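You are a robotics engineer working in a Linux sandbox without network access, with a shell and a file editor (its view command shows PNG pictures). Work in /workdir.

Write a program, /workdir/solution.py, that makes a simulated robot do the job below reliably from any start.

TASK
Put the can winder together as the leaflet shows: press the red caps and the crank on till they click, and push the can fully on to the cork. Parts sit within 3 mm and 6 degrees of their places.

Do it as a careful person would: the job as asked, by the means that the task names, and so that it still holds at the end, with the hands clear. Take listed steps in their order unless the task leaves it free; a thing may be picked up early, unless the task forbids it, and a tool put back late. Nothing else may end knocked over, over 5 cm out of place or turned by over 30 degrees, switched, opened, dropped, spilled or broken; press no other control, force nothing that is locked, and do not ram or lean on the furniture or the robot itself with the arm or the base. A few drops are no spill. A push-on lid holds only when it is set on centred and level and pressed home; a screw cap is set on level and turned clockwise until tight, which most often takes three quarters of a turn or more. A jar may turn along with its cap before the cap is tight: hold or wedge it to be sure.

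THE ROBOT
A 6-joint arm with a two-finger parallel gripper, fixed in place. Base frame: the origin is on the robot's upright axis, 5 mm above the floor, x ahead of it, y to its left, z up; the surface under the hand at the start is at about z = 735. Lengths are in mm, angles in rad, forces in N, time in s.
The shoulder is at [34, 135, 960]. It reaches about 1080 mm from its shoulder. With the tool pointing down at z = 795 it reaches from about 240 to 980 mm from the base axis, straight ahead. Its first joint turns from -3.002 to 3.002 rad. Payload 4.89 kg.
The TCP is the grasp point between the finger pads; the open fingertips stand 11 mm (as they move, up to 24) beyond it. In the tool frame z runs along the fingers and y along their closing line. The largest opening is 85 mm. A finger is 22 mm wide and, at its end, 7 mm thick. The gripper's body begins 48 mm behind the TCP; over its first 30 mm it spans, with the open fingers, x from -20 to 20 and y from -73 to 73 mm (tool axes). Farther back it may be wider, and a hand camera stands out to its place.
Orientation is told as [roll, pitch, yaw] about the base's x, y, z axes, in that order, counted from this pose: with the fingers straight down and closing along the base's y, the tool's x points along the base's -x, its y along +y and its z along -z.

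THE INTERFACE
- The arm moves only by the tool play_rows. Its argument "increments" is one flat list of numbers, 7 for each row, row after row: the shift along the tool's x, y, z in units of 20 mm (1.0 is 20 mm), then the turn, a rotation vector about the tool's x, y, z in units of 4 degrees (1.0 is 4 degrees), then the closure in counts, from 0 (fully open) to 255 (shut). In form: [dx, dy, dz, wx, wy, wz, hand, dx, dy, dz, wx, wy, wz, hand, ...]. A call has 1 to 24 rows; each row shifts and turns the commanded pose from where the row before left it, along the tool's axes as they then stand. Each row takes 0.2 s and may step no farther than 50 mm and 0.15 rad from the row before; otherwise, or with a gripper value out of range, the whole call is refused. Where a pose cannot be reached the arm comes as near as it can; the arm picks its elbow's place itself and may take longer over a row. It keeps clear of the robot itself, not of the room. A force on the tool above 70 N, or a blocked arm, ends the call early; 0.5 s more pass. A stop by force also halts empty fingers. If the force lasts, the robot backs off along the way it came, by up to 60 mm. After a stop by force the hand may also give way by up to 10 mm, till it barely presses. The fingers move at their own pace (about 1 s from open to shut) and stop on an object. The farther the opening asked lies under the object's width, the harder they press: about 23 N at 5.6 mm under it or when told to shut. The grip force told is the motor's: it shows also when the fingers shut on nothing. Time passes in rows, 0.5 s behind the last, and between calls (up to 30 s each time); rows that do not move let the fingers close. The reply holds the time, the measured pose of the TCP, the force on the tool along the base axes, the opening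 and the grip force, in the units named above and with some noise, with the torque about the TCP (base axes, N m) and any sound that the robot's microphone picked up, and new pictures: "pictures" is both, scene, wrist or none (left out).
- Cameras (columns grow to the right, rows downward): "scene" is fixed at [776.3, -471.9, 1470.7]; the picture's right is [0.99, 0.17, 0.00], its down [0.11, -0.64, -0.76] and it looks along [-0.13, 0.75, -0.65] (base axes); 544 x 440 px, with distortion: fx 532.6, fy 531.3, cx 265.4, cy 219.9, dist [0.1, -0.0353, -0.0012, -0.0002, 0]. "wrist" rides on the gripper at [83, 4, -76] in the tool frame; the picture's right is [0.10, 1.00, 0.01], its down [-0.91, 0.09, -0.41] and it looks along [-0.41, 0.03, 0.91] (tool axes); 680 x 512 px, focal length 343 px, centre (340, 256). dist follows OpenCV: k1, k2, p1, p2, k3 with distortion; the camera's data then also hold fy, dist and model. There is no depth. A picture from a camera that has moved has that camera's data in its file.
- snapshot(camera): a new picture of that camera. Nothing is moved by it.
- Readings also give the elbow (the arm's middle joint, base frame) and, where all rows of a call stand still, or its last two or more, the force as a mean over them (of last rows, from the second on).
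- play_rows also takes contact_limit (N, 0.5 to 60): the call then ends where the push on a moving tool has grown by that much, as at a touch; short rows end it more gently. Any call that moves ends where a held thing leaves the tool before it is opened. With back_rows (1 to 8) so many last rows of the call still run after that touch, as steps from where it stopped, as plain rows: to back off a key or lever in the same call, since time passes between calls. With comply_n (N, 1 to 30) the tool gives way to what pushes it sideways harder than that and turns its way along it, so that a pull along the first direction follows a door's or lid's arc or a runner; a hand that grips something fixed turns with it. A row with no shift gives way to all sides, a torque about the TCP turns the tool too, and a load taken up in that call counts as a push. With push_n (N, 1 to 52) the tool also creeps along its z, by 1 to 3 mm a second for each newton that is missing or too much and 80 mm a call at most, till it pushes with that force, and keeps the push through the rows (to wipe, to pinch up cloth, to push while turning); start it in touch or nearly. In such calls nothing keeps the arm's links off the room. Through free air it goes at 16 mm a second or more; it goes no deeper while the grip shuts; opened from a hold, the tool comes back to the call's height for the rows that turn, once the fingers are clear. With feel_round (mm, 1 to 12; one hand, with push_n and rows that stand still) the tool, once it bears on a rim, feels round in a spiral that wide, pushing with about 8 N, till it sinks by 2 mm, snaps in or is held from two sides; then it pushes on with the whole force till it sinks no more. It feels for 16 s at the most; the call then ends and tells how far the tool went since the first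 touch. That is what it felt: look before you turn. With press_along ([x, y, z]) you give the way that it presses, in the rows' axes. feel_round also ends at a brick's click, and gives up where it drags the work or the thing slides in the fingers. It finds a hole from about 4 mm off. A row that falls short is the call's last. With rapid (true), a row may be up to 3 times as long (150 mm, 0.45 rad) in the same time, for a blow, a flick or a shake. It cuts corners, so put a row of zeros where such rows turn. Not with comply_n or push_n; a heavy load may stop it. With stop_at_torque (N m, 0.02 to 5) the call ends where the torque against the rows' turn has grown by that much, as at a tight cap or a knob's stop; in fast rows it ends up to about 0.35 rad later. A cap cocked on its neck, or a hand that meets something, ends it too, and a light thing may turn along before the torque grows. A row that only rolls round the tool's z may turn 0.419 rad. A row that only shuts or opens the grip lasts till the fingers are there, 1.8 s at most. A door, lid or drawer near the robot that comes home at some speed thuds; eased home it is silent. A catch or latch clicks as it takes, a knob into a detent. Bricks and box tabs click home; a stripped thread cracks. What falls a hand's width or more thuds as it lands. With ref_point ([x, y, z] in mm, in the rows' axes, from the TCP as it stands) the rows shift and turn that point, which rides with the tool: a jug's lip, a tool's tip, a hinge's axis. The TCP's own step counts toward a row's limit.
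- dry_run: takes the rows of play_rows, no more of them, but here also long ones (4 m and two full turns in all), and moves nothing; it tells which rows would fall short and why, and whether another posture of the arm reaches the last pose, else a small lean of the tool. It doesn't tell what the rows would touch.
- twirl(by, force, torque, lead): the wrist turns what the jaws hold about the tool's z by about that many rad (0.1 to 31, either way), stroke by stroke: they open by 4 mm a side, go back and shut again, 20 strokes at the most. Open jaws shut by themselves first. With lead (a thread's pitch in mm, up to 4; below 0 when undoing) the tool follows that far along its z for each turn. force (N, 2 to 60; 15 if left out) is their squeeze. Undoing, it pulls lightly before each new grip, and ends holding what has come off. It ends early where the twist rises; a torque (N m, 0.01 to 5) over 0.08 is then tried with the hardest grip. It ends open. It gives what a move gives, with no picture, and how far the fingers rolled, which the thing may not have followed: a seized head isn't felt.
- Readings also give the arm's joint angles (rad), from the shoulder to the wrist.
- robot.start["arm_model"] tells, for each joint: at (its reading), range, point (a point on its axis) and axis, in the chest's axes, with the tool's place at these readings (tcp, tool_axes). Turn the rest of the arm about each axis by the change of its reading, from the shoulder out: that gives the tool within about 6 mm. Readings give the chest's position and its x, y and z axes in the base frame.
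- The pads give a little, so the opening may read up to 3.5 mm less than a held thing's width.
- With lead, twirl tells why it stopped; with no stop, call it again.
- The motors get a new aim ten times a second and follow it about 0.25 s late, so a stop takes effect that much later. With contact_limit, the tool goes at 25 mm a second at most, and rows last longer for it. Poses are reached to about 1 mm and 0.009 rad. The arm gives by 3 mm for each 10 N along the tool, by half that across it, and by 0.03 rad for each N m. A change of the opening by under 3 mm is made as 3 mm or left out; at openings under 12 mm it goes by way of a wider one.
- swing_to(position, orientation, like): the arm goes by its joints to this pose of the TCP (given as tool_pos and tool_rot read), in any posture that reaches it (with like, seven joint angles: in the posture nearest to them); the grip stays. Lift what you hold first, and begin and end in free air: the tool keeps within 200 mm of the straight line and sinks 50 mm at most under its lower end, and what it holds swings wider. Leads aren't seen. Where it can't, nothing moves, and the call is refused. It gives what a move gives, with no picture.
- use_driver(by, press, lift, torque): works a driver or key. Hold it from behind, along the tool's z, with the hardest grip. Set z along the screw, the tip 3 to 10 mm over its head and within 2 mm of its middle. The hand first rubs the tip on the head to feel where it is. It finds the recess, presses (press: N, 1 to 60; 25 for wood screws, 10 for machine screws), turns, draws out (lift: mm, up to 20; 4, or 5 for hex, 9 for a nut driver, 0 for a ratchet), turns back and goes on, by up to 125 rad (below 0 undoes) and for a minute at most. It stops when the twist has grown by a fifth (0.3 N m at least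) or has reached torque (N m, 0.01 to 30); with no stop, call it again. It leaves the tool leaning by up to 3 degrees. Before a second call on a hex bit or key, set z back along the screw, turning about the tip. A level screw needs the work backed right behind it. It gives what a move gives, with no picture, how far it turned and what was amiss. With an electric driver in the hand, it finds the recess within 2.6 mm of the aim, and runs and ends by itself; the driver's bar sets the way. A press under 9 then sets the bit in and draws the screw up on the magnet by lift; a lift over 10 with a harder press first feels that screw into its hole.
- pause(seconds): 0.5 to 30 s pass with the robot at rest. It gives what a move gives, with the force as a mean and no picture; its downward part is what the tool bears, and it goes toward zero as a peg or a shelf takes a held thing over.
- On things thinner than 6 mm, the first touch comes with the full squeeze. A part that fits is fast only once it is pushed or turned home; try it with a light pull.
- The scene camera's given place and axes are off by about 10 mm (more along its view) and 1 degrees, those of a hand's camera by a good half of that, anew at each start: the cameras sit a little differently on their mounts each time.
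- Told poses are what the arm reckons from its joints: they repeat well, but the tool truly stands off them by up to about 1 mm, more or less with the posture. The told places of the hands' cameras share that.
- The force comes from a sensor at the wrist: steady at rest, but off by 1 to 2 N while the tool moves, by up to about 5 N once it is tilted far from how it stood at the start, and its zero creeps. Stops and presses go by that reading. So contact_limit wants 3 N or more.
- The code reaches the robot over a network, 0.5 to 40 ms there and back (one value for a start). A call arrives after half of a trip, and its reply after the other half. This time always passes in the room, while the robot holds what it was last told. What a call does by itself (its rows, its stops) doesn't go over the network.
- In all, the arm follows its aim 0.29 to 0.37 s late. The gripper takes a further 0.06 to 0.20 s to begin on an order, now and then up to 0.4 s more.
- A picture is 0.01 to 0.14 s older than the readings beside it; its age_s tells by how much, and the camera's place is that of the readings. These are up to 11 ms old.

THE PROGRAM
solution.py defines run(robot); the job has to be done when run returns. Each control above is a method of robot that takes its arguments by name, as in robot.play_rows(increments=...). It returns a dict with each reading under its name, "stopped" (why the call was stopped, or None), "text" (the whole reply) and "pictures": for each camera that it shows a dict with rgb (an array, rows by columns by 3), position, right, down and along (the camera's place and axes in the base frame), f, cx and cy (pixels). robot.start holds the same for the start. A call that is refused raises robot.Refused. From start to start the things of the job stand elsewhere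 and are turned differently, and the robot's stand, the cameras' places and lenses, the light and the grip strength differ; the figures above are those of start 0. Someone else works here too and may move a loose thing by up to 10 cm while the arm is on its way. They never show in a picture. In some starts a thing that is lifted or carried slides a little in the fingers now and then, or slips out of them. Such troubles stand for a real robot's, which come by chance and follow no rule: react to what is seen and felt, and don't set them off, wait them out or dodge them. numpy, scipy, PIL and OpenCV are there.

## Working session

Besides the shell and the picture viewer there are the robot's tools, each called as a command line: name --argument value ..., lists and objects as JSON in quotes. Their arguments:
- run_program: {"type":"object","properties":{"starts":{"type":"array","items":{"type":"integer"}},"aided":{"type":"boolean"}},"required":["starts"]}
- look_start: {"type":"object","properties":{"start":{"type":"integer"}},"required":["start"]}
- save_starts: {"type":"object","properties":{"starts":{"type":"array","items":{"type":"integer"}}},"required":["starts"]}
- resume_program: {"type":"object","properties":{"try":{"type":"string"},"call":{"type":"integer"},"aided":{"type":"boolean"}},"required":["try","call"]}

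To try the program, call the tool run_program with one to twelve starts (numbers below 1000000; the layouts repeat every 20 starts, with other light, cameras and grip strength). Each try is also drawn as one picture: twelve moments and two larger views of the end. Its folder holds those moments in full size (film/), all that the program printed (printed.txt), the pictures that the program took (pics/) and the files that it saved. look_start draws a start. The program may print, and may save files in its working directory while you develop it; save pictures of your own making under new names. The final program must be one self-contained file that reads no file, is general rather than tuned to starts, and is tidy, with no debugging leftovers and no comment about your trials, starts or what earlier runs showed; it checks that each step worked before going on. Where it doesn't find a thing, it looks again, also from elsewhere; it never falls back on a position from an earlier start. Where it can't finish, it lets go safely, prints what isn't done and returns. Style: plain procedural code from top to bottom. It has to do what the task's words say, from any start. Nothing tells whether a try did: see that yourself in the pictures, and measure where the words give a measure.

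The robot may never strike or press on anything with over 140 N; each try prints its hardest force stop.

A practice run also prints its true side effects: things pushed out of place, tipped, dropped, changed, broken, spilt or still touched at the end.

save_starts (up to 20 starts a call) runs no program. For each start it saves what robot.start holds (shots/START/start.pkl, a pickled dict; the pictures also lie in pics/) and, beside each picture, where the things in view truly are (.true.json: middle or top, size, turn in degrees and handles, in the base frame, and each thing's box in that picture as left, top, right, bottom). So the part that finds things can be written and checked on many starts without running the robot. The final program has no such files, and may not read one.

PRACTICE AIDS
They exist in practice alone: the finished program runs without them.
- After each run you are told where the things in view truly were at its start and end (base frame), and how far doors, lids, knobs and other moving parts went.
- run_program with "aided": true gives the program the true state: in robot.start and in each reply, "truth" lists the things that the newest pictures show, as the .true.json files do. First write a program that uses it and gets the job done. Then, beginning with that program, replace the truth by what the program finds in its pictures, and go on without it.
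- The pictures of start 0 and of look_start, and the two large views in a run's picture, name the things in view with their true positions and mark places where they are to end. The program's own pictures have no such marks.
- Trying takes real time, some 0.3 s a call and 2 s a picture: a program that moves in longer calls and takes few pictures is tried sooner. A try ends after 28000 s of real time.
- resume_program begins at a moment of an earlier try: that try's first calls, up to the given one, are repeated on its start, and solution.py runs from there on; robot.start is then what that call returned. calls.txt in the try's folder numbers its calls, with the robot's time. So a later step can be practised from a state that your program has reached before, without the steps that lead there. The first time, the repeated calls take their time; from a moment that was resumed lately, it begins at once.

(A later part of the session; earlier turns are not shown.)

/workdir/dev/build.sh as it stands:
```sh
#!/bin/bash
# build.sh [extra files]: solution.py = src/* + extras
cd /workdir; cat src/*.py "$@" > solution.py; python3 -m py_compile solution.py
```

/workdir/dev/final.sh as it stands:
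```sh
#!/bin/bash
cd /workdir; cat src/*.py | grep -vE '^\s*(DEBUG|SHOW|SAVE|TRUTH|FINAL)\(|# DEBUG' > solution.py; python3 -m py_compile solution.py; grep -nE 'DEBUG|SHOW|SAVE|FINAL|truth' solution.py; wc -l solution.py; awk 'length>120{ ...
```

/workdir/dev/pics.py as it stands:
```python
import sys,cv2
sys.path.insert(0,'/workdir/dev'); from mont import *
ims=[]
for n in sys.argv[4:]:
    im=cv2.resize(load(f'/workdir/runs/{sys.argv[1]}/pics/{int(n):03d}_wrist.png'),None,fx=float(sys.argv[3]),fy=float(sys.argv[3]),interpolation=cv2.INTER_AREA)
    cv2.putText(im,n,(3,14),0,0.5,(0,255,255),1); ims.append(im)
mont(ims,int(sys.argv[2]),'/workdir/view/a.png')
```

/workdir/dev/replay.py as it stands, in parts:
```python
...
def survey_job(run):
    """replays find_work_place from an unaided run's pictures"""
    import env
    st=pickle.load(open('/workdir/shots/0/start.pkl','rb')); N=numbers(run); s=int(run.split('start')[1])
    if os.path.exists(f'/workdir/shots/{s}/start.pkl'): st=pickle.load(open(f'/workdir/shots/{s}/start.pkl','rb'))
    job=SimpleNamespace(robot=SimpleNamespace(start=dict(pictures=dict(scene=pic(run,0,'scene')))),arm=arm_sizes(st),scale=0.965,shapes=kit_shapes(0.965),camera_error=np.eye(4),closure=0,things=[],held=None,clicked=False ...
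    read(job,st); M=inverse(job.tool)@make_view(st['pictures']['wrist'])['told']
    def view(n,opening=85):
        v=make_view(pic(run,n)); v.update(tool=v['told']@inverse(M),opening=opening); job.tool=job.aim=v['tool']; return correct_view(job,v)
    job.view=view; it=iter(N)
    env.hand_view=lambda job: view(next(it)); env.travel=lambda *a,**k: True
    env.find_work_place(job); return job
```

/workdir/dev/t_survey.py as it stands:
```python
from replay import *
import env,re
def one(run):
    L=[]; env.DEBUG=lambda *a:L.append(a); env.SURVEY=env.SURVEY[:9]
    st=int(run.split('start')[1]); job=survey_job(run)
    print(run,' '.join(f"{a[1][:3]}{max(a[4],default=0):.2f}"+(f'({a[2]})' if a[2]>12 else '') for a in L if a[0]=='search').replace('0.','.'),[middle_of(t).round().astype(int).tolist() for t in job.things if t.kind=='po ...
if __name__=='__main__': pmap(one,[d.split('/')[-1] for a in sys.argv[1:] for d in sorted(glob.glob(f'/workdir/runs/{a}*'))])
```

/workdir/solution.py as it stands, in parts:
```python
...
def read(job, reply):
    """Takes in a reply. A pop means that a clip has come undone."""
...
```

```bash
cd /workdir/dev && sed -i 's/env.travel=lambda \*a,\*\*k: True/env.look_at=lambda job,*a,**k: [env.hand_view(job)]/' replay.py && timeout 570 python3 t_survey.py 023 027
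```

```text
023_start152 spi.76 can.71 gui.83 cap.75 cap.80(15) cra.76 spo.88 pos.79 pos.85 [[882, 330, 790], [953, 316, 790]]
023_start151 spi.80 can.65(26) gui.77 cap.75 cap.68 cra.74 spo.85 pos.88 pos.87 [[831, 108, 808], [523, 152, 757]]
023_start154 spi.80 can.74 gui.80 cap.76 cap.67 cra.67 spo.83 pos.86 pos.82 [[723, 16, 808], [616, -50, 808]]
023_start153 spi.80 can.80 gui.74 cap.74 cap.70 cra.70 spo.87 pos.78 pos.70(60) [[921, -45, 799], [608, 4, 747]]
023_start155 spi.72 can.71 gui.64 cap.70 cap.72 cra.73 spo.83 pos.73 pos.77 [[333, 454, 802], [517, 530, 802]]
023_start156 spi.77 can.66 gui.81 cap.74 cap.70 cra.78 spo.90 pos.84 pos.64 [[1030, 113, 797], [832, 8, 798]]
023_start157 spi.85 can.76 gui.81 cap.70 cap.77 cra.71 spo.81 pos.76 pos.76 [[859, 204, 807], [570, 260, 807]]
023_start159 spi.81 can.73 gui.78 cap.68 cap.74 cra.76 spo.82 pos.82 pos.88 [[810, 71, 811], [902, 115, 810]]
023_start158 spi.81 can.81 gui.83 cap.73 cap.76 cra.70 spo.87 pos.89 pos.86 [[827, -411, 740], [384, -299, 741]]
023_start160 spi.78 can.72 gui.75 cap.65 cap.64 cra.67 spo.86 pos.86 pos.74 [[974, 36, 784], [601, 251, 793]]
027_start1018 spi.82 can.77 gui.79 cap.74 cap.74 cra.72 spo.85 pos.84 pos.68(60) [[828, -417, 740], [375, -289, 741]]
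027_start1058 spi.76 can.78 gui.81 cap.75 cap.73 cra.72 spo.88 pos.91 pos.89 [[377, -287, 741], [825, -412, 738]]
027_start1278 spi.78 can.72 gui.83 cap.70 cap.74 cra.75 spo.86 pos.89 pos.68 [[828, -419, 740], [382, -299, 739]]
027_start1318 spi.73 can.72 gui.77 cap.69 cap.67 cra.64 spo.84 pos.84 pos.83 [[381, -299, 740], [828, -414, 737]]
027_start1398 spi.79 can.74 gui.81 cap.77 cap.74 cra.77 spo.87 pos.88 pos.90(15) [[384, -294, 741], [823, -413, 741]]
027_start158 spi.82 can.80 gui.80 cap.73 cap.77 cra.71 spo.88 pos.88 pos.86 [[827, -411, 740], [384, -299, 741]]
```

```bash
cd /workdir && dev/final.sh && cp solution.py dev/final_v2.py && dev/build.sh dev/x_debug.py
```

```text
1879 solution.py
0 long lines
```

run_program --starts '[161,162,163,164,165,166,167,168,169,170,171,173]' --aided true

```text
start 161: the program ran to its end; ended at 627 s after 301 calls; force stops 0; side effects: none; picture: runs/028_start161/film.png
truly, at the start (base frame, mm): slotted post middle [768.0, 151.0, 800.0], turned 129.0 degrees; slotted post middle [611.0, 116.0, 751.0], turned 87.0 degrees; winder spindle middle [332.0, 530.0, 773.0], turned -130.0 degrees; edged can middle [704.0, 222.0, 773.0], turned 50.0 degrees; twine spool middle [719.0, 309.0, 778.0], turned -55.0 degrees; green twine guide middle [806.0, 171.0, 793.0], turned 118.0 degrees; red post cap middle [393.0, 579.0, 758.0], turned -17.0 degrees; red post cap middle [399.0, 740.0, 758.0], turned 119.0 degrees; crank middle [463.0, 584.0, 761.0], turned 10.0 degrees; winder base middle [591.0, 434.0, 788.0], turned -40.0 degrees; blue work board middle [577.0, 433.0, 760.0], turned -40.0 degrees
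truly, at the end (base frame, mm): slotted post middle [563.0, 409.0, 811.0], turned 140.0 degrees; slotted post middle [498.0, 464.0, 811.0], turned 140.0 degrees; winder spindle middle [551.0, 420.0, 848.0], turned 50.0 degrees; edged can middle [608.0, 372.0, 848.0], turned -136.0 degrees; twine spool middle [669.0, 419.0, 806.0], turned -70.0 degrees; green twine guide middle [626.0, 462.0, 804.0], turned 139.0 degrees; red post cap middle [498.0, 464.0, 861.0], turned -40.0 degrees; red post cap middle [563.0, 409.0, 861.0], turned -40.0 degrees; crank middle [466.0, 492.0, 827.0], turned 31.0 degrees; winder base middle [590.0, 434.0, 788.0], turned -40.0 degrees; blue work board middle [577.0, 433.0, 760.0], turned -40.0 degrees; can winder leaflet middle [765.0, 602.0, 874.0], turned -41.0 degrees
The can winder is assembled.

start 162: the program ran to its end; ended at 604 s after 284 calls; force stops 0; side effects: none; picture: runs/028_start162/film.png
truly, at the start (base frame, mm): slotted post middle [788.0, 218.0, 807.0], turned -128.0 degrees; slotted post middle [460.0, 312.0, 807.0], turned -147.0 degrees; winder spindle middle [271.0, 528.0, 779.0], turned -132.0 degrees; edged can middle [652.0, 189.0, 779.0], turned 48.0 degrees; twine spool middle [670.0, 324.0, 784.0], turned 167.0 degrees; green twine guide middle [763.0, 172.0, 800.0], turned 24.0 degrees; red post cap middle [308.0, 566.0, 763.0], turned -152.0 degrees; red post cap middle [347.0, 375.0, 759.0], turned -98.0 degrees; crank middle [411.0, 609.0, 766.0], turned 62.0 degrees; winder base middle [540.0, 417.0, 794.0], turned -42.0 degrees; blue work board middle [526.0, 417.0, 765.0], turned -42.0 degrees; can winder leaflet middle [697.0, 605.0, 878.0], turned -42.0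 degrees
truly, at the end (base frame, mm): slotted post middle [510.0, 392.0, 819.0], turned 138.0 degrees; slotted post middle [444.0, 451.0, 819.0], turned 138.0 degrees; winder spindle middle [498.0, 402.0, 858.0], turned 48.0 degrees; edged can middle [556.0, 349.0, 858.0], turned -132.0 degrees; twine spool middle [623.0, 398.0, 814.0], turned -144.0 degrees; green twine guide middle [578.0, 445.0, 811.0], turned 138.0 degrees; red post cap middle [444.0, 451.0, 872.0], turned 138.0 degrees; red post cap middle [510.0, 392.0, 872.0], turned 138.0 degrees; crank middle [410.0, 481.0, 836.0], turned 46.0 degrees; winder base middle [540.0, 418.0, 794.0], turned -42.0 degrees; blue work board middle [526.0, 417.0, 765.0], turned -42.0 degrees; can winder leaflet middle [697.0, 605.0, 878.0], turned -42.0 degrees
The can winder is assembled.

start 163: the program ran to its end; ended at 642 s after 283 calls; force stops 0; side effects: none; picture: runs/028_start163/film.png
truly, at the start (base frame, mm): slotted post middle [1048.0, -42.0, 750.0], turned -88.0 degrees; slotted post middle [763.0, 131.0, 801.0], turned 125.0 degrees; winder spindle middle [470.0, 430.0, 773.0], turned -125.0 degrees; edged can middle [820.0, 61.0, 773.0], turned 43.0 degrees; twine spool middle [855.0, 214.0, 778.0], turned 53.0 degrees; green twine guide middle [928.0, 13.0, 793.0], turned 17.0 degrees; red post cap middle [498.0, 603.0, 757.0], turned 124.0 degrees; red post cap middle [631.0, 533.0, 757.0], turned -117.0 degrees; crank middle [593.0, 471.0, 761.0], turned -178.0 degrees
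truly, at the end (base frame, mm): slotted post middle [630.0, 341.0, 812.0], turned -47.0 degrees; slotted post middle [690.0, 277.0, 812.0], turned 133.0 degrees; winder spindle middle [678.0, 289.0, 850.0], turned 43.0 degrees; edged can middle [730.0, 233.0, 850.0], turned -143.0 degrees; twine spool middle [801.0, 274.0, 807.0], turned 102.0 degrees; green twine guide middle [761.0, 323.0, 805.0], turned 133.0 degrees; red post cap middle [690.0, 277.0, 864.0], turned -47.0 degrees; red post cap middle [630.0, 341.0, 864.0], turned 133.0 degrees; crank middle [600.0, 373.0, 829.0], turned 40.0 degrees; winder base middle [722.0, 300.0, 788.0], turned -47.0 degrees; blue work board middle [708.0, 301.0, 759.0], turned -47.0 degrees; can winder leaflet middle [895.0, 474.0, 873.0], turned -47.0 degrees
The can winder is assembled.

start 164: the program ran to its end; ended at 586 s after 277 calls; force stops 0; side effects: none; picture: runs/028_start164/film.png
truly, at the start (base frame, mm): slotted post middle [620.0, -373.0, 796.0], turned 127.0 degrees; slotted post middle [507.0, -284.0, 796.0], turned -5.0 degrees; winder spindle middle [519.0, 130.0, 769.0], turned -177.0 degrees; edged can middle [548.0, -358.0, 769.0], turned 3.0 degrees; twine spool middle [618.0, -305.0, 774.0], turned 88.0 degrees; green twine guide middle [613.0, -426.0, 789.0], turned -139.0 degrees; red post cap middle [689.0, 197.0, 753.0], turned -95.0 degrees; red post cap middle [698.0, 278.0, 750.0], turned -42.0 degrees; crank middle [636.0, 96.0, 756.0], turned 11.0 degrees
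truly, at the end (base frame, mm): slotted post middle [588.0, -124.0, 807.0], turned 93.0 degrees; slotted post middle [584.0, -38.0, 807.0], turned -87.0 degrees; winder spindle middle [587.0, -108.0, 844.0], turned 2.0 degrees; edged can middle [590.0, -183.0, 844.0], turned 7.0 degrees; twine spool middle [670.0, -196.0, 802.0], turned 76.0 degrees; green twine guide middle [671.0, -134.0, 800.0], turned -87.0 degrees; red post cap middle [584.0, -38.0, 858.0], turned 92.0 degrees; red post cap middle [588.0, -124.0, 858.0], turned -87.0 degrees; crank middle [583.0, 5.0, 823.0], turned -52.0 degrees; winder base middle [626.0, -127.0, 783.0], turned -87.0 degrees; blue work board middle [616.0, -118.0, 755.0], turned -87.0 degrees; can winder leaflet middle [864.0, -120.0, 869.0], turned -87.0 degrees
The can winder is assembled.

start 165: the program ran to its end; ended at 578 s after 279 calls; force stops 0; side effects: none; picture: runs/028_start165/film.png
truly, at the start (base frame, mm): slotted post middle [551.0, 130.0, 755.0], turned 118.0 degrees; slotted post middle [805.0, -26.0, 795.0], turned -145.0 degrees; winder spindle middle [434.0, 444.0, 767.0], turned -139.0 degrees; edged can middle [773.0, 63.0, 767.0], turned 41.0 degrees; twine spool middle [870.0, 222.0, 772.0], turned -162.0 degrees; green twine guide middle [856.0, 29.0, 788.0], turned 119.0 degrees; red post cap middle [448.0, 600.0, 751.0], turned -160.0 degrees; red post cap middle [590.0, 582.0, 751.0], turned 155.0 degrees; crank middle [579.0, 509.0, 754.0], turned -166.0 degrees
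truly, at the end (base frame, mm): slotted post middle [597.0, 347.0, 807.0], turned -49.0 degrees; slotted post middle [655.0, 280.0, 807.0], turned 131.0 degrees; winder spindle middle [644.0, 293.0, 846.0], turned 41.0 degrees; edged can middle [695.0, 234.0, 846.0], turned -139.0 degrees; twine spool middle [770.0, 273.0, 802.0], turned -173.0 degrees; green twine guide middle [730.0, 325.0, 800.0], turned 131.0 degrees; red post cap middle [597.0, 347.0, 860.0], turned 131.0 degrees; red post cap middle [655.0, 280.0, 860.0], turned 131.0 degrees; crank middle [567.0, 382.0, 824.0], turned 33.0 degrees; winder base middle [689.0, 303.0, 783.0], turned -49.0 degrees; blue work board middle [675.0, 304.0, 753.0], turned -49.0 degrees; can winder leaflet middle [867.0, 470.0, 866.0], turned -49.0 degrees
The can winder is assembled.

start 166: the program ran to its end; ended at 642 s after 302 calls; force stops 0; side effects: none; picture: runs/028_start166/film.png
truly, at the start (base frame, mm): slotted post middle [935.0, 238.0, 807.0], turned -94.0 degrees; slotted post middle [947.0, 306.0, 807.0], turned 49.0 degrees; winder spindle middle [356.0, 573.0, 778.0], turned -128.0 degrees; edged can middle [765.0, 262.0, 778.0], turned 52.0 degrees; twine spool middle [831.0, 380.0, 783.0], turned -108.0 degrees; green twine guide middle [853.0, 255.0, 799.0], turned -137.0 degrees; red post cap middle [333.0, 692.0, 762.0], turned 53.0 degrees; red post cap middle [486.0, 547.0, 762.0], turned -10.0 degrees; crank middle [482.0, 659.0, 765.0], turned 137.0 degrees
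truly, at the end (base frame, mm): slotted post middle [606.0, 454.0, 819.0], turned -38.0 degrees; slotted post middle [535.0, 510.0, 819.0], turned -38.0 degrees; winder spindle middle [593.0, 464.0, 858.0], turned 52.0 degrees; edged can middle [655.0, 416.0, 858.0], turned -131.0 degrees; twine spool middle [720.0, 470.0, 813.0], turned -119.0 degrees; green twine guide middle [671.0, 513.0, 811.0], turned -38.0 degrees; red post cap middle [606.0, 454.0, 872.0], turned -38.0 degrees; red post cap middle [535.0, 510.0, 872.0], turned 142.0 degrees; crank middle [499.0, 537.0, 835.0], turned 36.0 degrees; winder base middle [635.0, 483.0, 794.0], turned -38.0 degrees; blue work board middle [621.0, 481.0, 764.0], turned -38.0 degrees; can winder leaflet middle [778.0, 682.0, 877.0], turned -38.0 degrees
The can winder is assembled.

start 167: the program ran to its end; ended at 621 s after 288 calls; force stops 0; side effects: none; picture: runs/028_start167/film.png
truly, at the start (base frame, mm): slotted post middle [1019.0, 63.0, 782.0], turned 21.0 degrees; slotted post middle [1028.0, 172.0, 790.0], turned 123.0 degrees; winder spindle middle [502.0, 467.0, 764.0], turned -137.0 degrees; edged can middle [830.0, 121.0, 764.0], turned 43.0 degrees; twine spool middle [876.0, 168.0, 769.0], turned 92.0 degrees; green twine guide middle [909.0, 84.0, 783.0], turned 172.0 degrees; red post cap middle [565.0, 506.0, 749.0], turned 12.0 degrees; red post cap middle [498.0, 651.0, 746.0], turned -158.0 degrees; crank middle [628.0, 523.0, 752.0], turned 44.0 degrees
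truly, at the end (base frame, mm): slotted post middle [657.0, 382.0, 801.0], turned -47.0 degrees; slotted post middle [714.0, 321.0, 801.0], turned 132.0 degrees; winder spindle middle [704.0, 332.0, 838.0], turned 43.0 degrees; edged can middle [754.0, 278.0, 838.0], turned -137.0 degrees; twine spool middle [820.0, 317.0, 796.0], turned 88.0 degrees; green twine guide middle [781.0, 365.0, 794.0], turned 133.0 degrees; red post cap middle [657.0, 382.0, 851.0], turned -47.0 degrees; red post cap middle [714.0, 321.0, 851.0], turned 132.0 degrees; crank middle [629.0, 413.0, 817.0], turned 41.0 degrees; winder base middle [744.0, 342.0, 778.0], turned -47.0 degrees; blue work board middle [731.0, 343.0, 751.0], turned -47.0 degrees; can winder leaflet middle [918.0, 515.0, 865.0], turned -47.0 degrees
The can winder is assembled.

start 168: the program ran to its end; ended at 657 s after 315 calls; force stops 0; side effects: none; picture: runs/028_start168/film.png
truly, at the start (base frame, mm): slotted post middle [843.0, 60.0, 805.0], turned -94.0 degrees; slotted post middle [654.0, 1.0, 755.0], turned 46.0 degrees; winder spindle middle [459.0, 405.0, 778.0], turned -139.0 degrees; edged can middle [786.0, 37.0, 778.0], turned 41.0 degrees; twine spool middle [871.0, 184.0, 783.0], turned -178.0 degrees; green twine guide middle [879.0, -21.0, 798.0], turned 156.0 degrees; red post cap middle [426.0, 548.0, 761.0], turned -112.0 degrees; red post cap middle [496.0, 484.0, 762.0], turned 20.0 degrees; crank middle [591.0, 445.0, 765.0], turned -29.0 degrees; winder base middle [705.0, 269.0, 793.0], turned -49.0 degrees; blue work board middle [691.0, 269.0, 764.0], turned -49.0 degrees
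truly, at the end (base frame, mm): slotted post middle [673.0, 247.0, 817.0], turned -49.0 degrees; slotted post middle [616.0, 313.0, 817.0], turned 131.0 degrees; winder spindle middle [662.0, 259.0, 854.0], turned 41.0 degrees; edged can middle [711.0, 201.0, 854.0], turned -144.0 degrees; twine spool middle [782.0, 240.0, 811.0], turned 155.0 degrees; green twine guide middle [745.0, 291.0, 809.0], turned 131.0 degrees; red post cap middle [673.0, 247.0, 867.0], turned 131.0 degrees; red post cap middle [616.0, 313.0, 868.0], turned -49.0 degrees; crank middle [587.0, 345.0, 833.0], turned -72.0 degrees; winder base middle [705.0, 269.0, 793.0], turned -49.0 degrees; blue work board middle [691.0, 270.0, 764.0], turned -49.0 degrees; can winder leaflet middle [884.0, 436.0, 878.0], turned -49.0 degrees
The can winder is assembled.

start 169: the program ran to its end; ended at 673 s after 305 calls; force stops 0; side effects: none; picture: runs/028_start169/film.png
truly, at the start (base frame, mm): slotted post middle [764.0, 73.0, 788.0], turned -107.0 degrees; slotted post middle [823.0, 184.0, 788.0], turned 146.0 degrees; winder spindle middle [332.0, 488.0, 762.0], turned 47.0 degrees; edged can middle [689.0, 167.0, 762.0], turned 47.0 degrees; twine spool middle [708.0, 260.0, 767.0], turned 143.0 degrees; green twine guide middle [773.0, 159.0, 781.0], turned -53.0 degrees; red post cap middle [345.0, 571.0, 747.0], turned 33.0 degrees; red post cap middle [417.0, 628.0, 747.0], turned 121.0 degrees; crank middle [454.0, 526.0, 750.0], turned 1.0 degrees; winder base middle [584.0, 382.0, 776.0], turned -43.0 degrees; blue work board middle [571.0, 382.0, 748.0], turned -43.0 degrees
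truly, at the end (base frame, mm): slotted post middle [556.0, 358.0, 800.0], turned 137.0 degrees; slotted post middle [494.0, 416.0, 800.0], turned 137.0 degrees; winder spindle middle [545.0, 369.0, 836.0], turned 47.0 degrees; edged can middle [599.0, 319.0, 836.0], turned -137.0 degrees; twine spool middle [663.0, 364.0, 794.0], turned 138.0 degrees; green twine guide middle [620.0, 408.0, 793.0], turned -43.0 degrees; red post cap middle [494.0, 416.0, 849.0], turned -43.0 degrees; red post cap middle [556.0, 358.0, 849.0], turned -43.0 degrees; crank middle [463.0, 444.0, 815.0], turned 45.0 degrees; winder base middle [584.0, 382.0, 776.0], turned -43.0 degrees; blue work board middle [571.0, 382.0, 748.0], turned -43.0 degrees; can winder leaflet middle [741.0, 566.0, 863.0], turned -44.0 degrees
The can winder is assembled.

start 170: the program ran to its end; ended at 660 s after 306 calls; force stops 0; side effects: none; picture: runs/028_start170/film.png
truly, at the start (base frame, mm): slotted post middle [602.0, 257.0, 792.0], turned 137.0 degrees; slotted post middle [967.0, 92.0, 783.0], turned -71.0 degrees; winder spindle middle [361.0, 489.0, 764.0], turned -131.0 degrees; edged can middle [746.0, 166.0, 764.0], turned 49.0 degrees; twine spool middle [788.0, 289.0, 769.0], turned -5.0 degrees; green twine guide middle [853.0, 111.0, 785.0], turned 106.0 degrees; red post cap middle [427.0, 645.0, 748.0], turned 27.0 degrees; red post cap middle [309.0, 648.0, 744.0], turned 147.0 degrees; crank middle [481.0, 534.0, 751.0], turned 23.0 degrees; winder base middle [629.0, 388.0, 779.0], turned -41.0 degrees; blue work board middle [615.0, 387.0, 750.0], turned -41.0 degrees
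truly, at the end (base frame, mm): slotted post middle [600.0, 362.0, 804.0], turned 139.0 degrees; slotted post middle [533.0, 420.0, 804.0], turned -41.0 degrees; winder spindle middle [587.0, 373.0, 842.0], turned 49.0 degrees; edged can middle [645.0, 322.0, 842.0], turned -131.0 degrees; twine spool middle [712.0, 371.0, 798.0], turned -3.0 degrees; green twine guide middle [666.0, 416.0, 796.0], turned 139.0 degrees; red post cap middle [533.0, 420.0, 855.0], turned -41.0 degrees; red post cap middle [600.0, 362.0, 855.0], turned -41.0 degrees; crank middle [499.0, 449.0, 820.0], turned -116.0 degrees; winder base middle [629.0, 388.0, 779.0], turned -41.0 degrees; blue work board middle [615.0, 387.0, 750.0], turned -41.0 degrees; can winder leaflet middle [781.0, 580.0, 864.0], turned -41.0 degrees
The can winder is assembled.

start 171: the program ran to its end; ended at 813 s after 346 calls; force stops 0; side effects: none; picture: runs/028_start171/film.png
truly, at the start (base frame, mm): slotted post middle [524.0, 142.0, 757.0], turned 72.0 degrees; slotted post middle [831.0, 109.0, 808.0], turned 140.0 degrees; winder spindle middle [324.0, 507.0, 780.0], turned -134.0 degrees; edged can middle [689.0, 159.0, 780.0], turned 46.0 degrees; twine spool middle [768.0, 328.0, 785.0], turned 33.0 degrees; green twine guide middle [796.0, 148.0, 801.0], turned -76.0 degrees; red post cap middle [347.0, 636.0, 764.0], turned -5.0 degrees; red post cap middle [463.0, 677.0, 764.0], turned 10.0 degrees; crank middle [464.0, 556.0, 767.0], turned 41.0 degrees; blue work board middle [572.0, 388.0, 766.0], turned -44.0 degrees; winder base middle [586.0, 388.0, 795.0], turned -44.0 degrees
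truly, at the end (base frame, mm): slotted post middle [492.0, 426.0, 820.0], turned 136.0 degrees; slotted post middle [556.0, 364.0, 820.0], turned 136.0 degrees; winder spindle middle [544.0, 375.0, 858.0], turned -134.0 degrees; edged can middle [599.0, 321.0, 858.0], turned 47.0 degrees; twine spool middle [667.0, 367.0, 814.0], turned 13.0 degrees; green twine guide middle [625.0, 413.0, 812.0], turned -44.0 degrees; red post cap middle [492.0, 426.0, 872.0], turned -45.0 degrees; red post cap middle [556.0, 364.0, 872.0], turned -45.0 degrees; crank middle [461.0, 457.0, 836.0], turned -116.0 degrees; winder base middle [586.0, 388.0, 795.0], turned -44.0 degrees; blue work board middle [572.0, 388.0, 766.0], turned -44.0 degrees; can winder leaflet middle [750.0, 570.0, 880.0], turned -44.0 degrees
The can winder is assembled.

start 173: the program ran to its end; ended at 629 s after 310 calls; force stops 0; side effects: none; picture: runs/028_start173/film.png
truly, at the start (base frame, mm): slotted post middle [921.0, -46.0, 799.0], turned 75.0 degrees; slotted post middle [602.0, -2.0, 747.0], turned -123.0 degrees; winder spindle middle [427.0, 366.0, 771.0], turned -138.0 degrees; edged can middle [778.0, -9.0, 771.0], turned 42.0 degrees; twine spool middle [830.0, 112.0, 776.0], turned -119.0 degrees; green twine guide middle [862.0, -70.0, 792.0], turned -18.0 degrees; red post cap middle [464.0, 499.0, 754.0], turned -80.0 degrees; red post cap middle [614.0, 492.0, 754.0], turned -21.0 degrees; crank middle [552.0, 434.0, 758.0], turned 177.0 degrees; winder base middle [687.0, 230.0, 786.0], turned -48.0 degrees; blue work board middle [673.0, 231.0, 756.0], turned -48.0 degrees; can winder leaflet middle [861.0, 403.0, 870.0], turned -48.0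 degrees
truly, at the end (base frame, mm): slotted post middle [654.0, 208.0, 811.0], turned -48.0 degrees; slotted post middle [593.0, 274.0, 811.0], turned -48.0 degrees; winder spindle middle [643.0, 220.0, 851.0], turned 42.0 degrees; edged can middle [697.0, 162.0, 851.0], turned 56.0 degrees; twine spool middle [768.0, 205.0, 806.0], turned -142.0 degrees; green twine guide middle [727.0, 255.0, 804.0], turned -48.0 degrees; red post cap middle [654.0, 208.0, 865.0], turned 132.0 degrees; red post cap middle [593.0, 274.0, 865.0], turned -47.0 degrees; crank middle [563.0, 308.0, 828.0], turned 42.0 degrees; winder base middle [686.0, 231.0, 786.0], turned -48.0 degrees; blue work board middle [672.0, 231.0, 756.0], turned -48.0 degrees; can winder leaflet middle [861.0, 403.0, 870.0], turned -48.0 degrees
The can winder is assembled.
```

```bash
cd /workdir && python3 dev/brief.py 028; grep -c -E 'WAYOUT' runs/028*/log.txt | cut -d_ -f2 | tr '\n' ' '
```

```text
Traceback (most recent call last):
  File "/workdir/dev/brief.py", line 5, in <module>
    for l in open(d+'/log.txt'):
             ~~~~^^^^^^^^^^^^^^
FileNotFoundError: [Errno 2] No such file or directory: '/workdir/runs/028_start161/log.txt'
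grep: runs/028*/log.txt: No such file or directory
```

```bash
cd /workdir && ls runs/028_start161 dev/final_v*; grep -c DEBUG solution.py runs/028_start161/solution.py
```

```text
dev/final_v1.py

runs/028_start161:
calls.txt
film
film.png
pics
printed.txt
solution.py
solution.py:0
runs/028_start161/solution.py:0
```

```bash
cd /workdir && dev/final.sh; cp solution.py dev/final_v2.py; cmp solution.py runs/028_start161/solution.py && echo same; grep -nE 'open\(|pickle|truth|import os' solution.py; python3 - <<'E'
import ast,collections
src=open('solution.py').read(); t=ast.parse(src)
loads=collections.Counter(n.id for n in ast.walk(t) if isinstance(n,ast.Name) and isinstance(n.ctx,ast.Load))
top=[n.name for n in t.body if isinstance(n,ast.FunctionDef)]+[x.id for n in t.body if isinstance(n,ast.Assign) for g in n.targets for x in ast.walk(g) if isinstance(x,ast.Name)]+[a.asname or a.name for n in t.body if isinstance(n,(ast.Import,ast.ImportFrom)) for a in n.names]
print('unused top:',[n for n in top if not loads[n]])
for f in ast.walk(t):
    if isinstance(f,ast.FunctionDef):
        L={n.id for n in ast.walk(f) if isinstance(n,ast.Name) and isinstance(n.ctx,ast.Load)}
        S={n.id for n in ast.walk(f) if isinstance(n,ast.Name) and isinstance(n.ctx,ast.Store)}|{a.arg for a in f.args.args}
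        if S-L-{'_'}: print(f.name,S-L-{'_'})
E
```

```text
1879 solution.py
0 long lines
same
unused top: ['run']
```

run_program --starts '[212,214,215,216,217,218,219,220,223,231]'

```text
start 212: the program ran to its end; ended at 637 s after 297 calls; force stops 0; side effects: none; picture: runs/029_start212/film.png
truly, at the start (base frame, mm): slotted post middle [882.0, 329.0, 790.0], turned -82.0 degrees; slotted post middle [953.0, 316.0, 790.0], turned -121.0 degrees; winder spindle middle [400.0, 508.0, 763.0], turned -130.0 degrees; edged can middle [777.0, 204.0, 763.0], turned 50.0 degrees; twine spool middle [818.0, 325.0, 768.0], turned -9.0 degrees; green twine guide middle [888.0, 173.0, 783.0], turned 143.0 degrees; red post cap middle [461.0, 714.0, 747.0], turned 80.0 degrees; red post cap middle [543.0, 693.0, 743.0], turned -115.0 degrees; crank middle [539.0, 581.0, 751.0], turned 19.0 degrees; winder base middle [660.0, 416.0, 778.0], turned -40.0 degrees
truly, at the end (base frame, mm): slotted post middle [567.0, 444.0, 801.0], turned -40.0 degrees; slotted post middle [633.0, 390.0, 801.0], turned -40.0 degrees; winder spindle middle [621.0, 400.0, 838.0], turned 50.0 degrees; edged can middle [678.0, 352.0, 838.0], turned -130.0 degrees; twine spool middle [740.0, 402.0, 796.0], turned -30.0 degrees; green twine guide middle [695.0, 444.0, 794.0], turned 141.0 degrees; red post cap middle [567.0, 444.0, 851.0], turned -40.0 degrees; red post cap middle [633.0, 390.0, 851.0], turned 140.0 degrees; crank middle [534.0, 470.0, 817.0], turned 50.0 degrees; winder base middle [660.0, 416.0, 778.0], turned -40.0 degrees; blue work board middle [647.0, 415.0, 749.0], turned -40.0 degrees; can winder leaflet middle [821.0, 592.0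, 864.0], turned -40.0 degrees
The can winder is assembled.

start 214: the program ran to its end; ended at 619 s after 285 calls; force stops 0; side effects: none; picture: runs/029_start214/film.png
truly, at the start (base frame, mm): slotted post middle [724.0, 16.0, 809.0], turned 114.0 degrees; slotted post middle [616.0, -50.0, 809.0], turned 91.0 degrees; winder spindle middle [495.0, 584.0, 781.0], turned -142.0 degrees; edged can middle [557.0, 84.0, 781.0], turned 8.0 degrees; twine spool middle [672.0, 162.0, 786.0], turned 17.0 degrees; green twine guide middle [635.0, -15.0, 801.0], turned 153.0 degrees; red post cap middle [571.0, 691.0, 764.0], turned 154.0 degrees; red post cap middle [543.0, 608.0, 764.0], turned 31.0 degrees; crank middle [635.0, 559.0, 768.0], turned -57.0 degrees; winder base middle [625.0, 323.0, 796.0], turned -84.0 degrees; blue work board middle [614.0, 332.0, 766.0], turned -84.0 degrees
truly, at the end (base frame, mm): slotted post middle [585.0, 324.0, 821.0], turned -83.0 degrees; slotted post middle [574.0, 412.0, 821.0], turned -83.0 degrees; winder spindle middle [583.0, 340.0, 860.0], turned 6.0 degrees; edged can middle [591.0, 261.0, 860.0], turned 176.0 degrees; twine spool middle [675.0, 254.0, 815.0], turned -83.0 degrees; green twine guide middle [672.0, 319.0, 813.0], turned 97.0 degrees; red post cap middle [585.0, 324.0, 874.0], turned -84.0 degrees; red post cap middle [574.0, 412.0, 874.0], turned 97.0 degrees; crank middle [569.0, 457.0, 838.0], turned -2.0 degrees; winder base middle [625.0, 323.0, 796.0], turned -84.0 degrees; blue work board middle [614.0, 332.0, 766.0], turned -84.0 degrees; can winder leaflet middle [867.0, 360.0, 879.0], turned -84.0 degrees
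The can winder is assembled.

start 215: the program ran to its end; ended at 600 s after 276 calls; force stops 0; side effects: none; picture: runs/029_start215/film.png
truly, at the start (base frame, mm): slotted post middle [518.0, 531.0, 803.0], turned -76.0 degrees; slotted post middle [335.0, 455.0, 803.0], turned -172.0 degrees; winder spindle middle [6.0, 518.0, 776.0], turned -97.0 degrees; edged can middle [486.0, 466.0, 776.0], turned 83.0 degrees; twine spool middle [442.0, 531.0, 781.0], turned 142.0 degrees; green twine guide middle [578.0, 523.0, 796.0], turned 101.0 degrees; red post cap middle [14.0, 452.0, 757.0], turned -48.0 degrees; red post cap middle [-143.0, 607.0, 752.0], turned 94.0 degrees; crank middle [76.0, 631.0, 764.0], turned 24.0 degrees; winder base middle [274.0, 580.0, 791.0], turned -7.0 degrees; blue work board middle [264.0, 572.0, 763.0], turned -7.0 degrees
truly, at the end (base frame, mm): slotted post middle [182.0, 554.0, 814.0], turned 173.0 degrees; slotted post middle [265.0, 544.0, 814.0], turned 173.0 degrees; winder spindle middle [249.0, 546.0, 851.0], turned 83.0 degrees; edged can middle [323.0, 537.0, 851.0], turned 87.0 degrees; twine spool middle [349.0, 612.0, 809.0], turned 134.0 degrees; green twine guide middle [288.0, 622.0, 807.0], turned 173.0 degrees; red post cap middle [182.0, 554.0, 864.0], turned 173.0 degrees; red post cap middle [265.0, 544.0, 864.0], turned -7.0 degrees; crank middle [138.0, 560.0, 830.0], turned 74.0 degrees; winder base middle [274.0, 580.0, 791.0], turned -7.0 degrees; blue work board middle [264.0, 572.0, 763.0], turned -7.0 degrees; can winder leaflet middle [321.0, 812.0, 877.0], turned -7.0 degrees
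The can winder is assembled.

start 216: the program ran to its end; ended at 682 s after 318 calls; force stops 0; side effects: none; picture: runs/029_start216/film.png
truly, at the start (base frame, mm): slotted post middle [831.0, 8.0, 798.0], turned 121.0 degrees; slotted post middle [1029.0, 113.0, 798.0], turned -59.0 degrees; winder spindle middle [490.0, 419.0, 771.0], turned -137.0 degrees; edged can middle [824.0, 74.0, 771.0], turned 43.0 degrees; twine spool middle [833.0, 175.0, 776.0], turned -30.0 degrees; green twine guide middle [907.0, 50.0, 791.0], turned -143.0 degrees; red post cap middle [549.0, 561.0, 756.0], turned 54.0 degrees; red post cap middle [653.0, 579.0, 753.0], turned -180.0 degrees; crank middle [602.0, 478.0, 759.0], turned 177.0 degrees; winder base middle [735.0, 296.0, 786.0], turned -47.0 degrees; blue work board middle [722.0, 296.0, 758.0], turned -47.0 degrees
truly, at the end (base frame, mm): slotted post middle [647.0, 336.0, 809.0], turned 133.0 degrees; slotted post middle [705.0, 274.0, 809.0], turned -47.0 degrees; winder spindle middle [695.0, 285.0, 846.0], turned 43.0 degrees; edged can middle [745.0, 231.0, 846.0], turned -137.0 degrees; twine spool middle [812.0, 272.0, 804.0], turned 47.0 degrees; green twine guide middle [773.0, 319.0, 802.0], turned -47.0 degrees; red post cap middle [647.0, 336.0, 859.0], turned -47.0 degrees; red post cap middle [705.0, 274.0, 859.0], turned 133.0 degrees; crank middle [620.0, 367.0, 825.0], turned -136.0 degrees; winder base middle [735.0, 296.0, 786.0], turned -47.0 degrees; blue work board middle [722.0, 296.0, 758.0], turned -47.0 degrees; can winder leaflet middle [907.0, 471.0, 872.0], turned -47.0 degrees
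The can winder is assembled.

start 217: the program ran to its end; ended at 585 s after 284 calls; force stops 0; side effects: none; picture: runs/029_start217/film.png
truly, at the start (base frame, mm): slotted post middle [570.0, 260.0, 807.0], turned 98.0 degrees; slotted post middle [860.0, 205.0, 807.0], turned 13.0 degrees; winder spindle middle [313.0, 529.0, 780.0], turned -132.0 degrees; edged can middle [686.0, 197.0, 780.0], turned 47.0 degrees; twine spool middle [709.0, 294.0, 785.0], turned 54.0 degrees; green twine guide middle [780.0, 170.0, 800.0], turned -34.0 degrees; red post cap middle [402.0, 623.0, 764.0], turned -38.0 degrees; red post cap middle [318.0, 709.0, 764.0], turned 112.0 degrees; crank middle [454.0, 583.0, 767.0], turned 36.0 degrees
truly, at the end (base frame, mm): slotted post middle [547.0, 394.0, 819.0], turned 137.0 degrees; slotted post middle [482.0, 454.0, 819.0], turned -43.0 degrees; winder spindle middle [535.0, 406.0, 857.0], turned 48.0 degrees; edged can middle [592.0, 354.0, 857.0], turned -136.0 degrees; twine spool middle [658.0, 401.0, 814.0], turned 43.0 degrees; green twine guide middle [614.0, 447.0, 812.0], turned -43.0 degrees; red post cap middle [482.0, 454.0, 870.0], turned -43.0 degrees; red post cap middle [547.0, 394.0, 870.0], turned -43.0 degrees; crank middle [450.0, 483.0, 835.0], turned 47.0 degrees; winder base middle [577.0, 420.0, 795.0], turned -42.0 degrees; blue work board middle [563.0, 420.0, 766.0], turned -42.0 degrees; can winder leaflet middle [735.0, 607.0, 879.0], turned -42.0 degrees
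The can winder is assembled.

start 218: the program ran to its end; ended at 718 s after 321 calls; force stops 0; side effects: none; picture: runs/029_start218/film.png
truly, at the start (base frame, mm): slotted post middle [370.0, -288.0, 741.0], turned -160.0 degrees; slotted post middle [842.0, -427.0, 741.0], turned -28.0 degrees; winder spindle middle [531.0, 94.0, 763.0], turned 179.0 degrees; edged can middle [525.0, -394.0, 763.0], turned -1.0 degrees; twine spool middle [621.0, -354.0, 768.0], turned 45.0 degrees; green twine guide middle [589.0, -474.0, 783.0], turned -78.0 degrees; red post cap middle [487.0, -99.0, 748.0], turned -115.0 degrees; red post cap middle [610.0, 191.0, 748.0], turned -77.0 degrees; crank middle [651.0, 37.0, 751.0], turned -10.0 degrees
truly, at the end (base frame, mm): slotted post middle [584.0, -78.0, 802.0], turned -91.0 degrees; slotted post middle [582.0, -164.0, 802.0], turned -91.0 degrees; winder spindle middle [581.0, -148.0, 839.0], turned -1.0 degrees; edged can middle [579.0, -224.0, 839.0], turned 172.0 degrees; twine spool middle [659.0, -242.0, 797.0], turned 36.0 degrees; green twine guide middle [664.0, -180.0, 795.0], turned -91.0 degrees; red post cap middle [584.0, -78.0, 852.0], turned -91.0 degrees; red post cap middle [582.0, -164.0, 852.0], turned -91.0 degrees; crank middle [584.0, -35.0, 818.0], turned -26.0 degrees; winder base middle [620.0, -170.0, 778.0], turned -91.0 degrees; blue work board middle [610.0, -160.0, 750.0], turned -91.0 degrees; can winder leaflet middle [862.0, -166.0, 864.0], turned -91.0 degrees
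The can winder is assembled.

start 219: the program ran to its end; ended at 626 s after 304 calls; force stops 0; side effects: none; picture: runs/029_start219/film.png
truly, at the start (base frame, mm): slotted post middle [902.0, 116.0, 811.0], turned -167.0 degrees; slotted post middle [810.0, 71.0, 811.0], turned -1.0 degrees; winder spindle middle [373.0, 456.0, 783.0], turned -130.0 degrees; edged can middle [764.0, 133.0, 783.0], turned 50.0 degrees; twine spool middle [836.0, 311.0, 788.0], turned 164.0 degrees; green twine guide middle [870.0, 77.0, 804.0], turned -7.0 degrees; red post cap middle [436.0, 605.0, 767.0], turned 144.0 degrees; red post cap middle [452.0, 472.0, 767.0], turned 21.0 degrees; crank middle [519.0, 529.0, 770.0], turned -129.0 degrees; winder base middle [644.0, 355.0, 798.0], turned -40.0 degrees; blue work board middle [631.0, 354.0, 769.0], turned -40.0 degrees
truly, at the end (base frame, mm): slotted post middle [548.0, 386.0, 823.0], turned 139.0 degrees; slotted post middle [615.0, 329.0, 823.0], turned -41.0 degrees; winder spindle middle [602.0, 340.0, 862.0], turned 49.0 degrees; edged can middle [661.0, 289.0, 862.0], turned 56.0 degrees; twine spool middle [726.0, 340.0, 818.0], turned 155.0 degrees; green twine guide middle [681.0, 384.0, 815.0], turned -41.0 degrees; red post cap middle [615.0, 329.0, 875.0], turned 139.0 degrees; red post cap middle [548.0, 386.0, 875.0], turned -41.0 degrees; crank middle [513.0, 416.0, 839.0], turned 47.0 degrees; winder base middle [644.0, 356.0, 798.0], turned -40.0 degrees; blue work board middle [630.0, 354.0, 769.0], turned -40.0 degrees; can winder leaflet middle [795.0, 548.0, 882.0], turned -40.0 degrees
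The can winder is assembled.

start 220: the program ran to its end; ended at 4944 s after 784 calls; force stops 0; side effects: none; picture: runs/029_start220/film.png
truly, at the start (base frame, mm): slotted post middle [601.0, 251.0, 793.0], turned 67.0 degrees; slotted post middle [974.0, 36.0, 785.0], turned -171.0 degrees; winder spindle middle [446.0, 437.0, 767.0], turned -135.0 degrees; edged can middle [788.0, 102.0, 766.0], turned 45.0 degrees; twine spool middle [849.0, 169.0, 771.0], turned -170.0 degrees; green twine guide middle [894.0, 83.0, 786.0], turned -37.0 degrees; red post cap middle [534.0, 319.0, 751.0], turned -150.0 degrees; red post cap middle [450.0, 638.0, 748.0], turned -19.0 degrees; crank middle [565.0, 491.0, 755.0], turned 1.0 degrees; winder base middle [693.0, 321.0, 781.0], turned -45.0 degrees; blue work board middle [680.0, 321.0, 753.0], turned -45.0 degrees
truly, at the end (base frame, mm): slotted post middle [605.0, 281.0, 774.0], turned 45.0 degrees; slotted post middle [663.0, 298.0, 804.0], turned 135.0 degrees; winder spindle middle [446.0, 437.0, 767.0], turned -135.0 degrees; edged can middle [788.0, 102.0, 766.0], turned 45.0 degrees; twine spool middle [850.0, 169.0, 771.0], turned -170.0 degrees; green twine guide middle [894.0, 83.0, 786.0], turned -37.0 degrees; red post cap middle [534.0, 319.0, 751.0], turned -150.0 degrees; red post cap middle [450.0, 638.0, 748.0], turned -19.0 degrees; crank middle [565.0, 491.0, 755.0], turned 1.0 degrees; winder base middle [693.0, 321.0, 781.0], turned -45.0 degrees; blue work board middle [680.0, 321.0, 753.0], turned -45.0 degrees; can winder leaflet middle [831.0, 514.0, 868.0], turned -45.0 degrees
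Not done: post at the crank's end; spindle; cap at the crank's end; cap at the can's end; crank; can; twine guide; spool

start 223: the program ran to its end; ended at 776 s after 320 calls; force stops 0; side effects: none; picture: runs/029_start223/film.png
truly, at the start (base frame, mm): slotted post middle [1050.0, -40.0, 750.0], turned -79.0 degrees; slotted post middle [763.0, 131.0, 801.0], turned 125.0 degrees; winder spindle middle [470.0, 430.0, 773.0], turned -121.0 degrees; edged can middle [820.0, 61.0, 773.0], turned 43.0 degrees; twine spool middle [855.0, 214.0, 778.0], turned 53.0 degrees; green twine guide middle [928.0, 13.0, 793.0], turned 17.0 degrees; red post cap middle [498.0, 603.0, 757.0], turned 124.0 degrees; red post cap middle [631.0, 533.0, 757.0], turned -117.0 degrees; crank middle [593.0, 471.0, 761.0], turned -178.0 degrees
truly, at the end (base frame, mm): slotted post middle [632.0, 342.0, 812.0], turned -47.0 degrees; slotted post middle [690.0, 278.0, 812.0], turned 133.0 degrees; winder spindle middle [679.0, 290.0, 850.0], turned 43.0 degrees; edged can middle [731.0, 234.0, 850.0], turned -140.0 degrees; twine spool middle [801.0, 276.0, 807.0], turned 101.0 degrees; green twine guide middle [761.0, 324.0, 805.0], turned 133.0 degrees; red post cap middle [690.0, 278.0, 864.0], turned -47.0 degrees; red post cap middle [632.0, 342.0, 864.0], turned 133.0 degrees; crank middle [601.0, 375.0, 829.0], turned 41.0 degrees; winder base middle [722.0, 301.0, 788.0], turned -47.0 degrees; blue work board middle [708.0, 301.0, 759.0], turned -47.0 degrees; can winder leaflet middle [895.0, 474.0, 873.0], turned -47.0 degrees
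The can winder is assembled.

start 231: the program ran to its end; ended at 611 s after 283 calls; force stops 0; side effects: none; picture: runs/029_start231/film.png
truly, at the start (base frame, mm): slotted post middle [522.0, 142.0, 757.0], turned 21.0 degrees; slotted post middle [831.0, 109.0, 808.0], turned 140.0 degrees; winder spindle middle [324.0, 507.0, 780.0], turned -134.0 degrees; edged can middle [689.0, 159.0, 780.0], turned 46.0 degrees; twine spool middle [768.0, 328.0, 785.0], turned 33.0 degrees; green twine guide middle [796.0, 148.0, 801.0], turned -76.0 degrees; red post cap middle [347.0, 636.0, 764.0], turned -5.0 degrees; red post cap middle [463.0, 677.0, 764.0], turned 10.0 degrees; crank middle [464.0, 556.0, 767.0], turned 41.0 degrees
truly, at the end (base frame, mm): slotted post middle [492.0, 426.0, 820.0], turned 135.0 degrees; slotted post middle [555.0, 364.0, 820.0], turned 135.0 degrees; winder spindle middle [543.0, 376.0, 858.0], turned 45.0 degrees; edged can middle [599.0, 321.0, 858.0], turned 50.0 degrees; twine spool middle [667.0, 366.0, 814.0], turned 16.0 degrees; green twine guide middle [625.0, 414.0, 812.0], turned -44.0 degrees; red post cap middle [555.0, 364.0, 872.0], turned -44.0 degrees; red post cap middle [492.0, 426.0, 872.0], turned -45.0 degrees; crank middle [460.0, 458.0, 836.0], turned 43.0 degrees; winder base middle [586.0, 388.0, 795.0], turned -44.0 degrees; blue work board middle [572.0, 388.0, 766.0], turned -44.0 degrees; can winder leaflet middle [750.0, 570.0, 880.0], turned -44.0 degrees
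The can winder is assembled.
```

View /workdir/runs/029_start220/film.png

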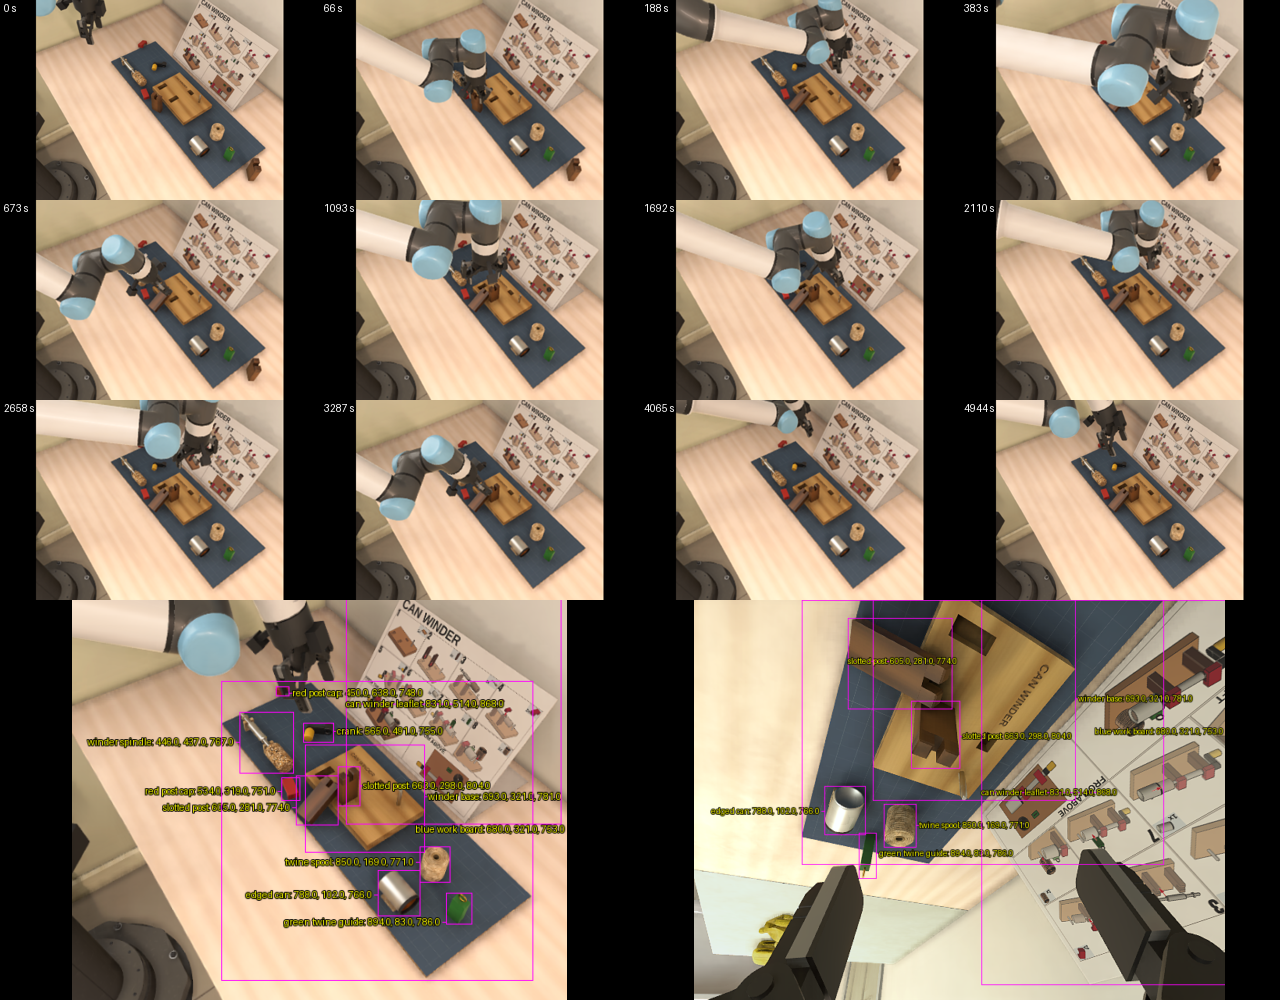

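```bash
cd /workdir && N=$(ls runs/029_start220/pics/*_wrist.png | xargs -n1 basename | sed 's/_wrist.png//' | sort -n | sed -n 18,41p | tr '\n' ' '); python3 dev/pics.py 029_start220 6 0.38 $N; ls runs/029_start220/pics/*_wrist.png | wc -l
```

```text
710
```

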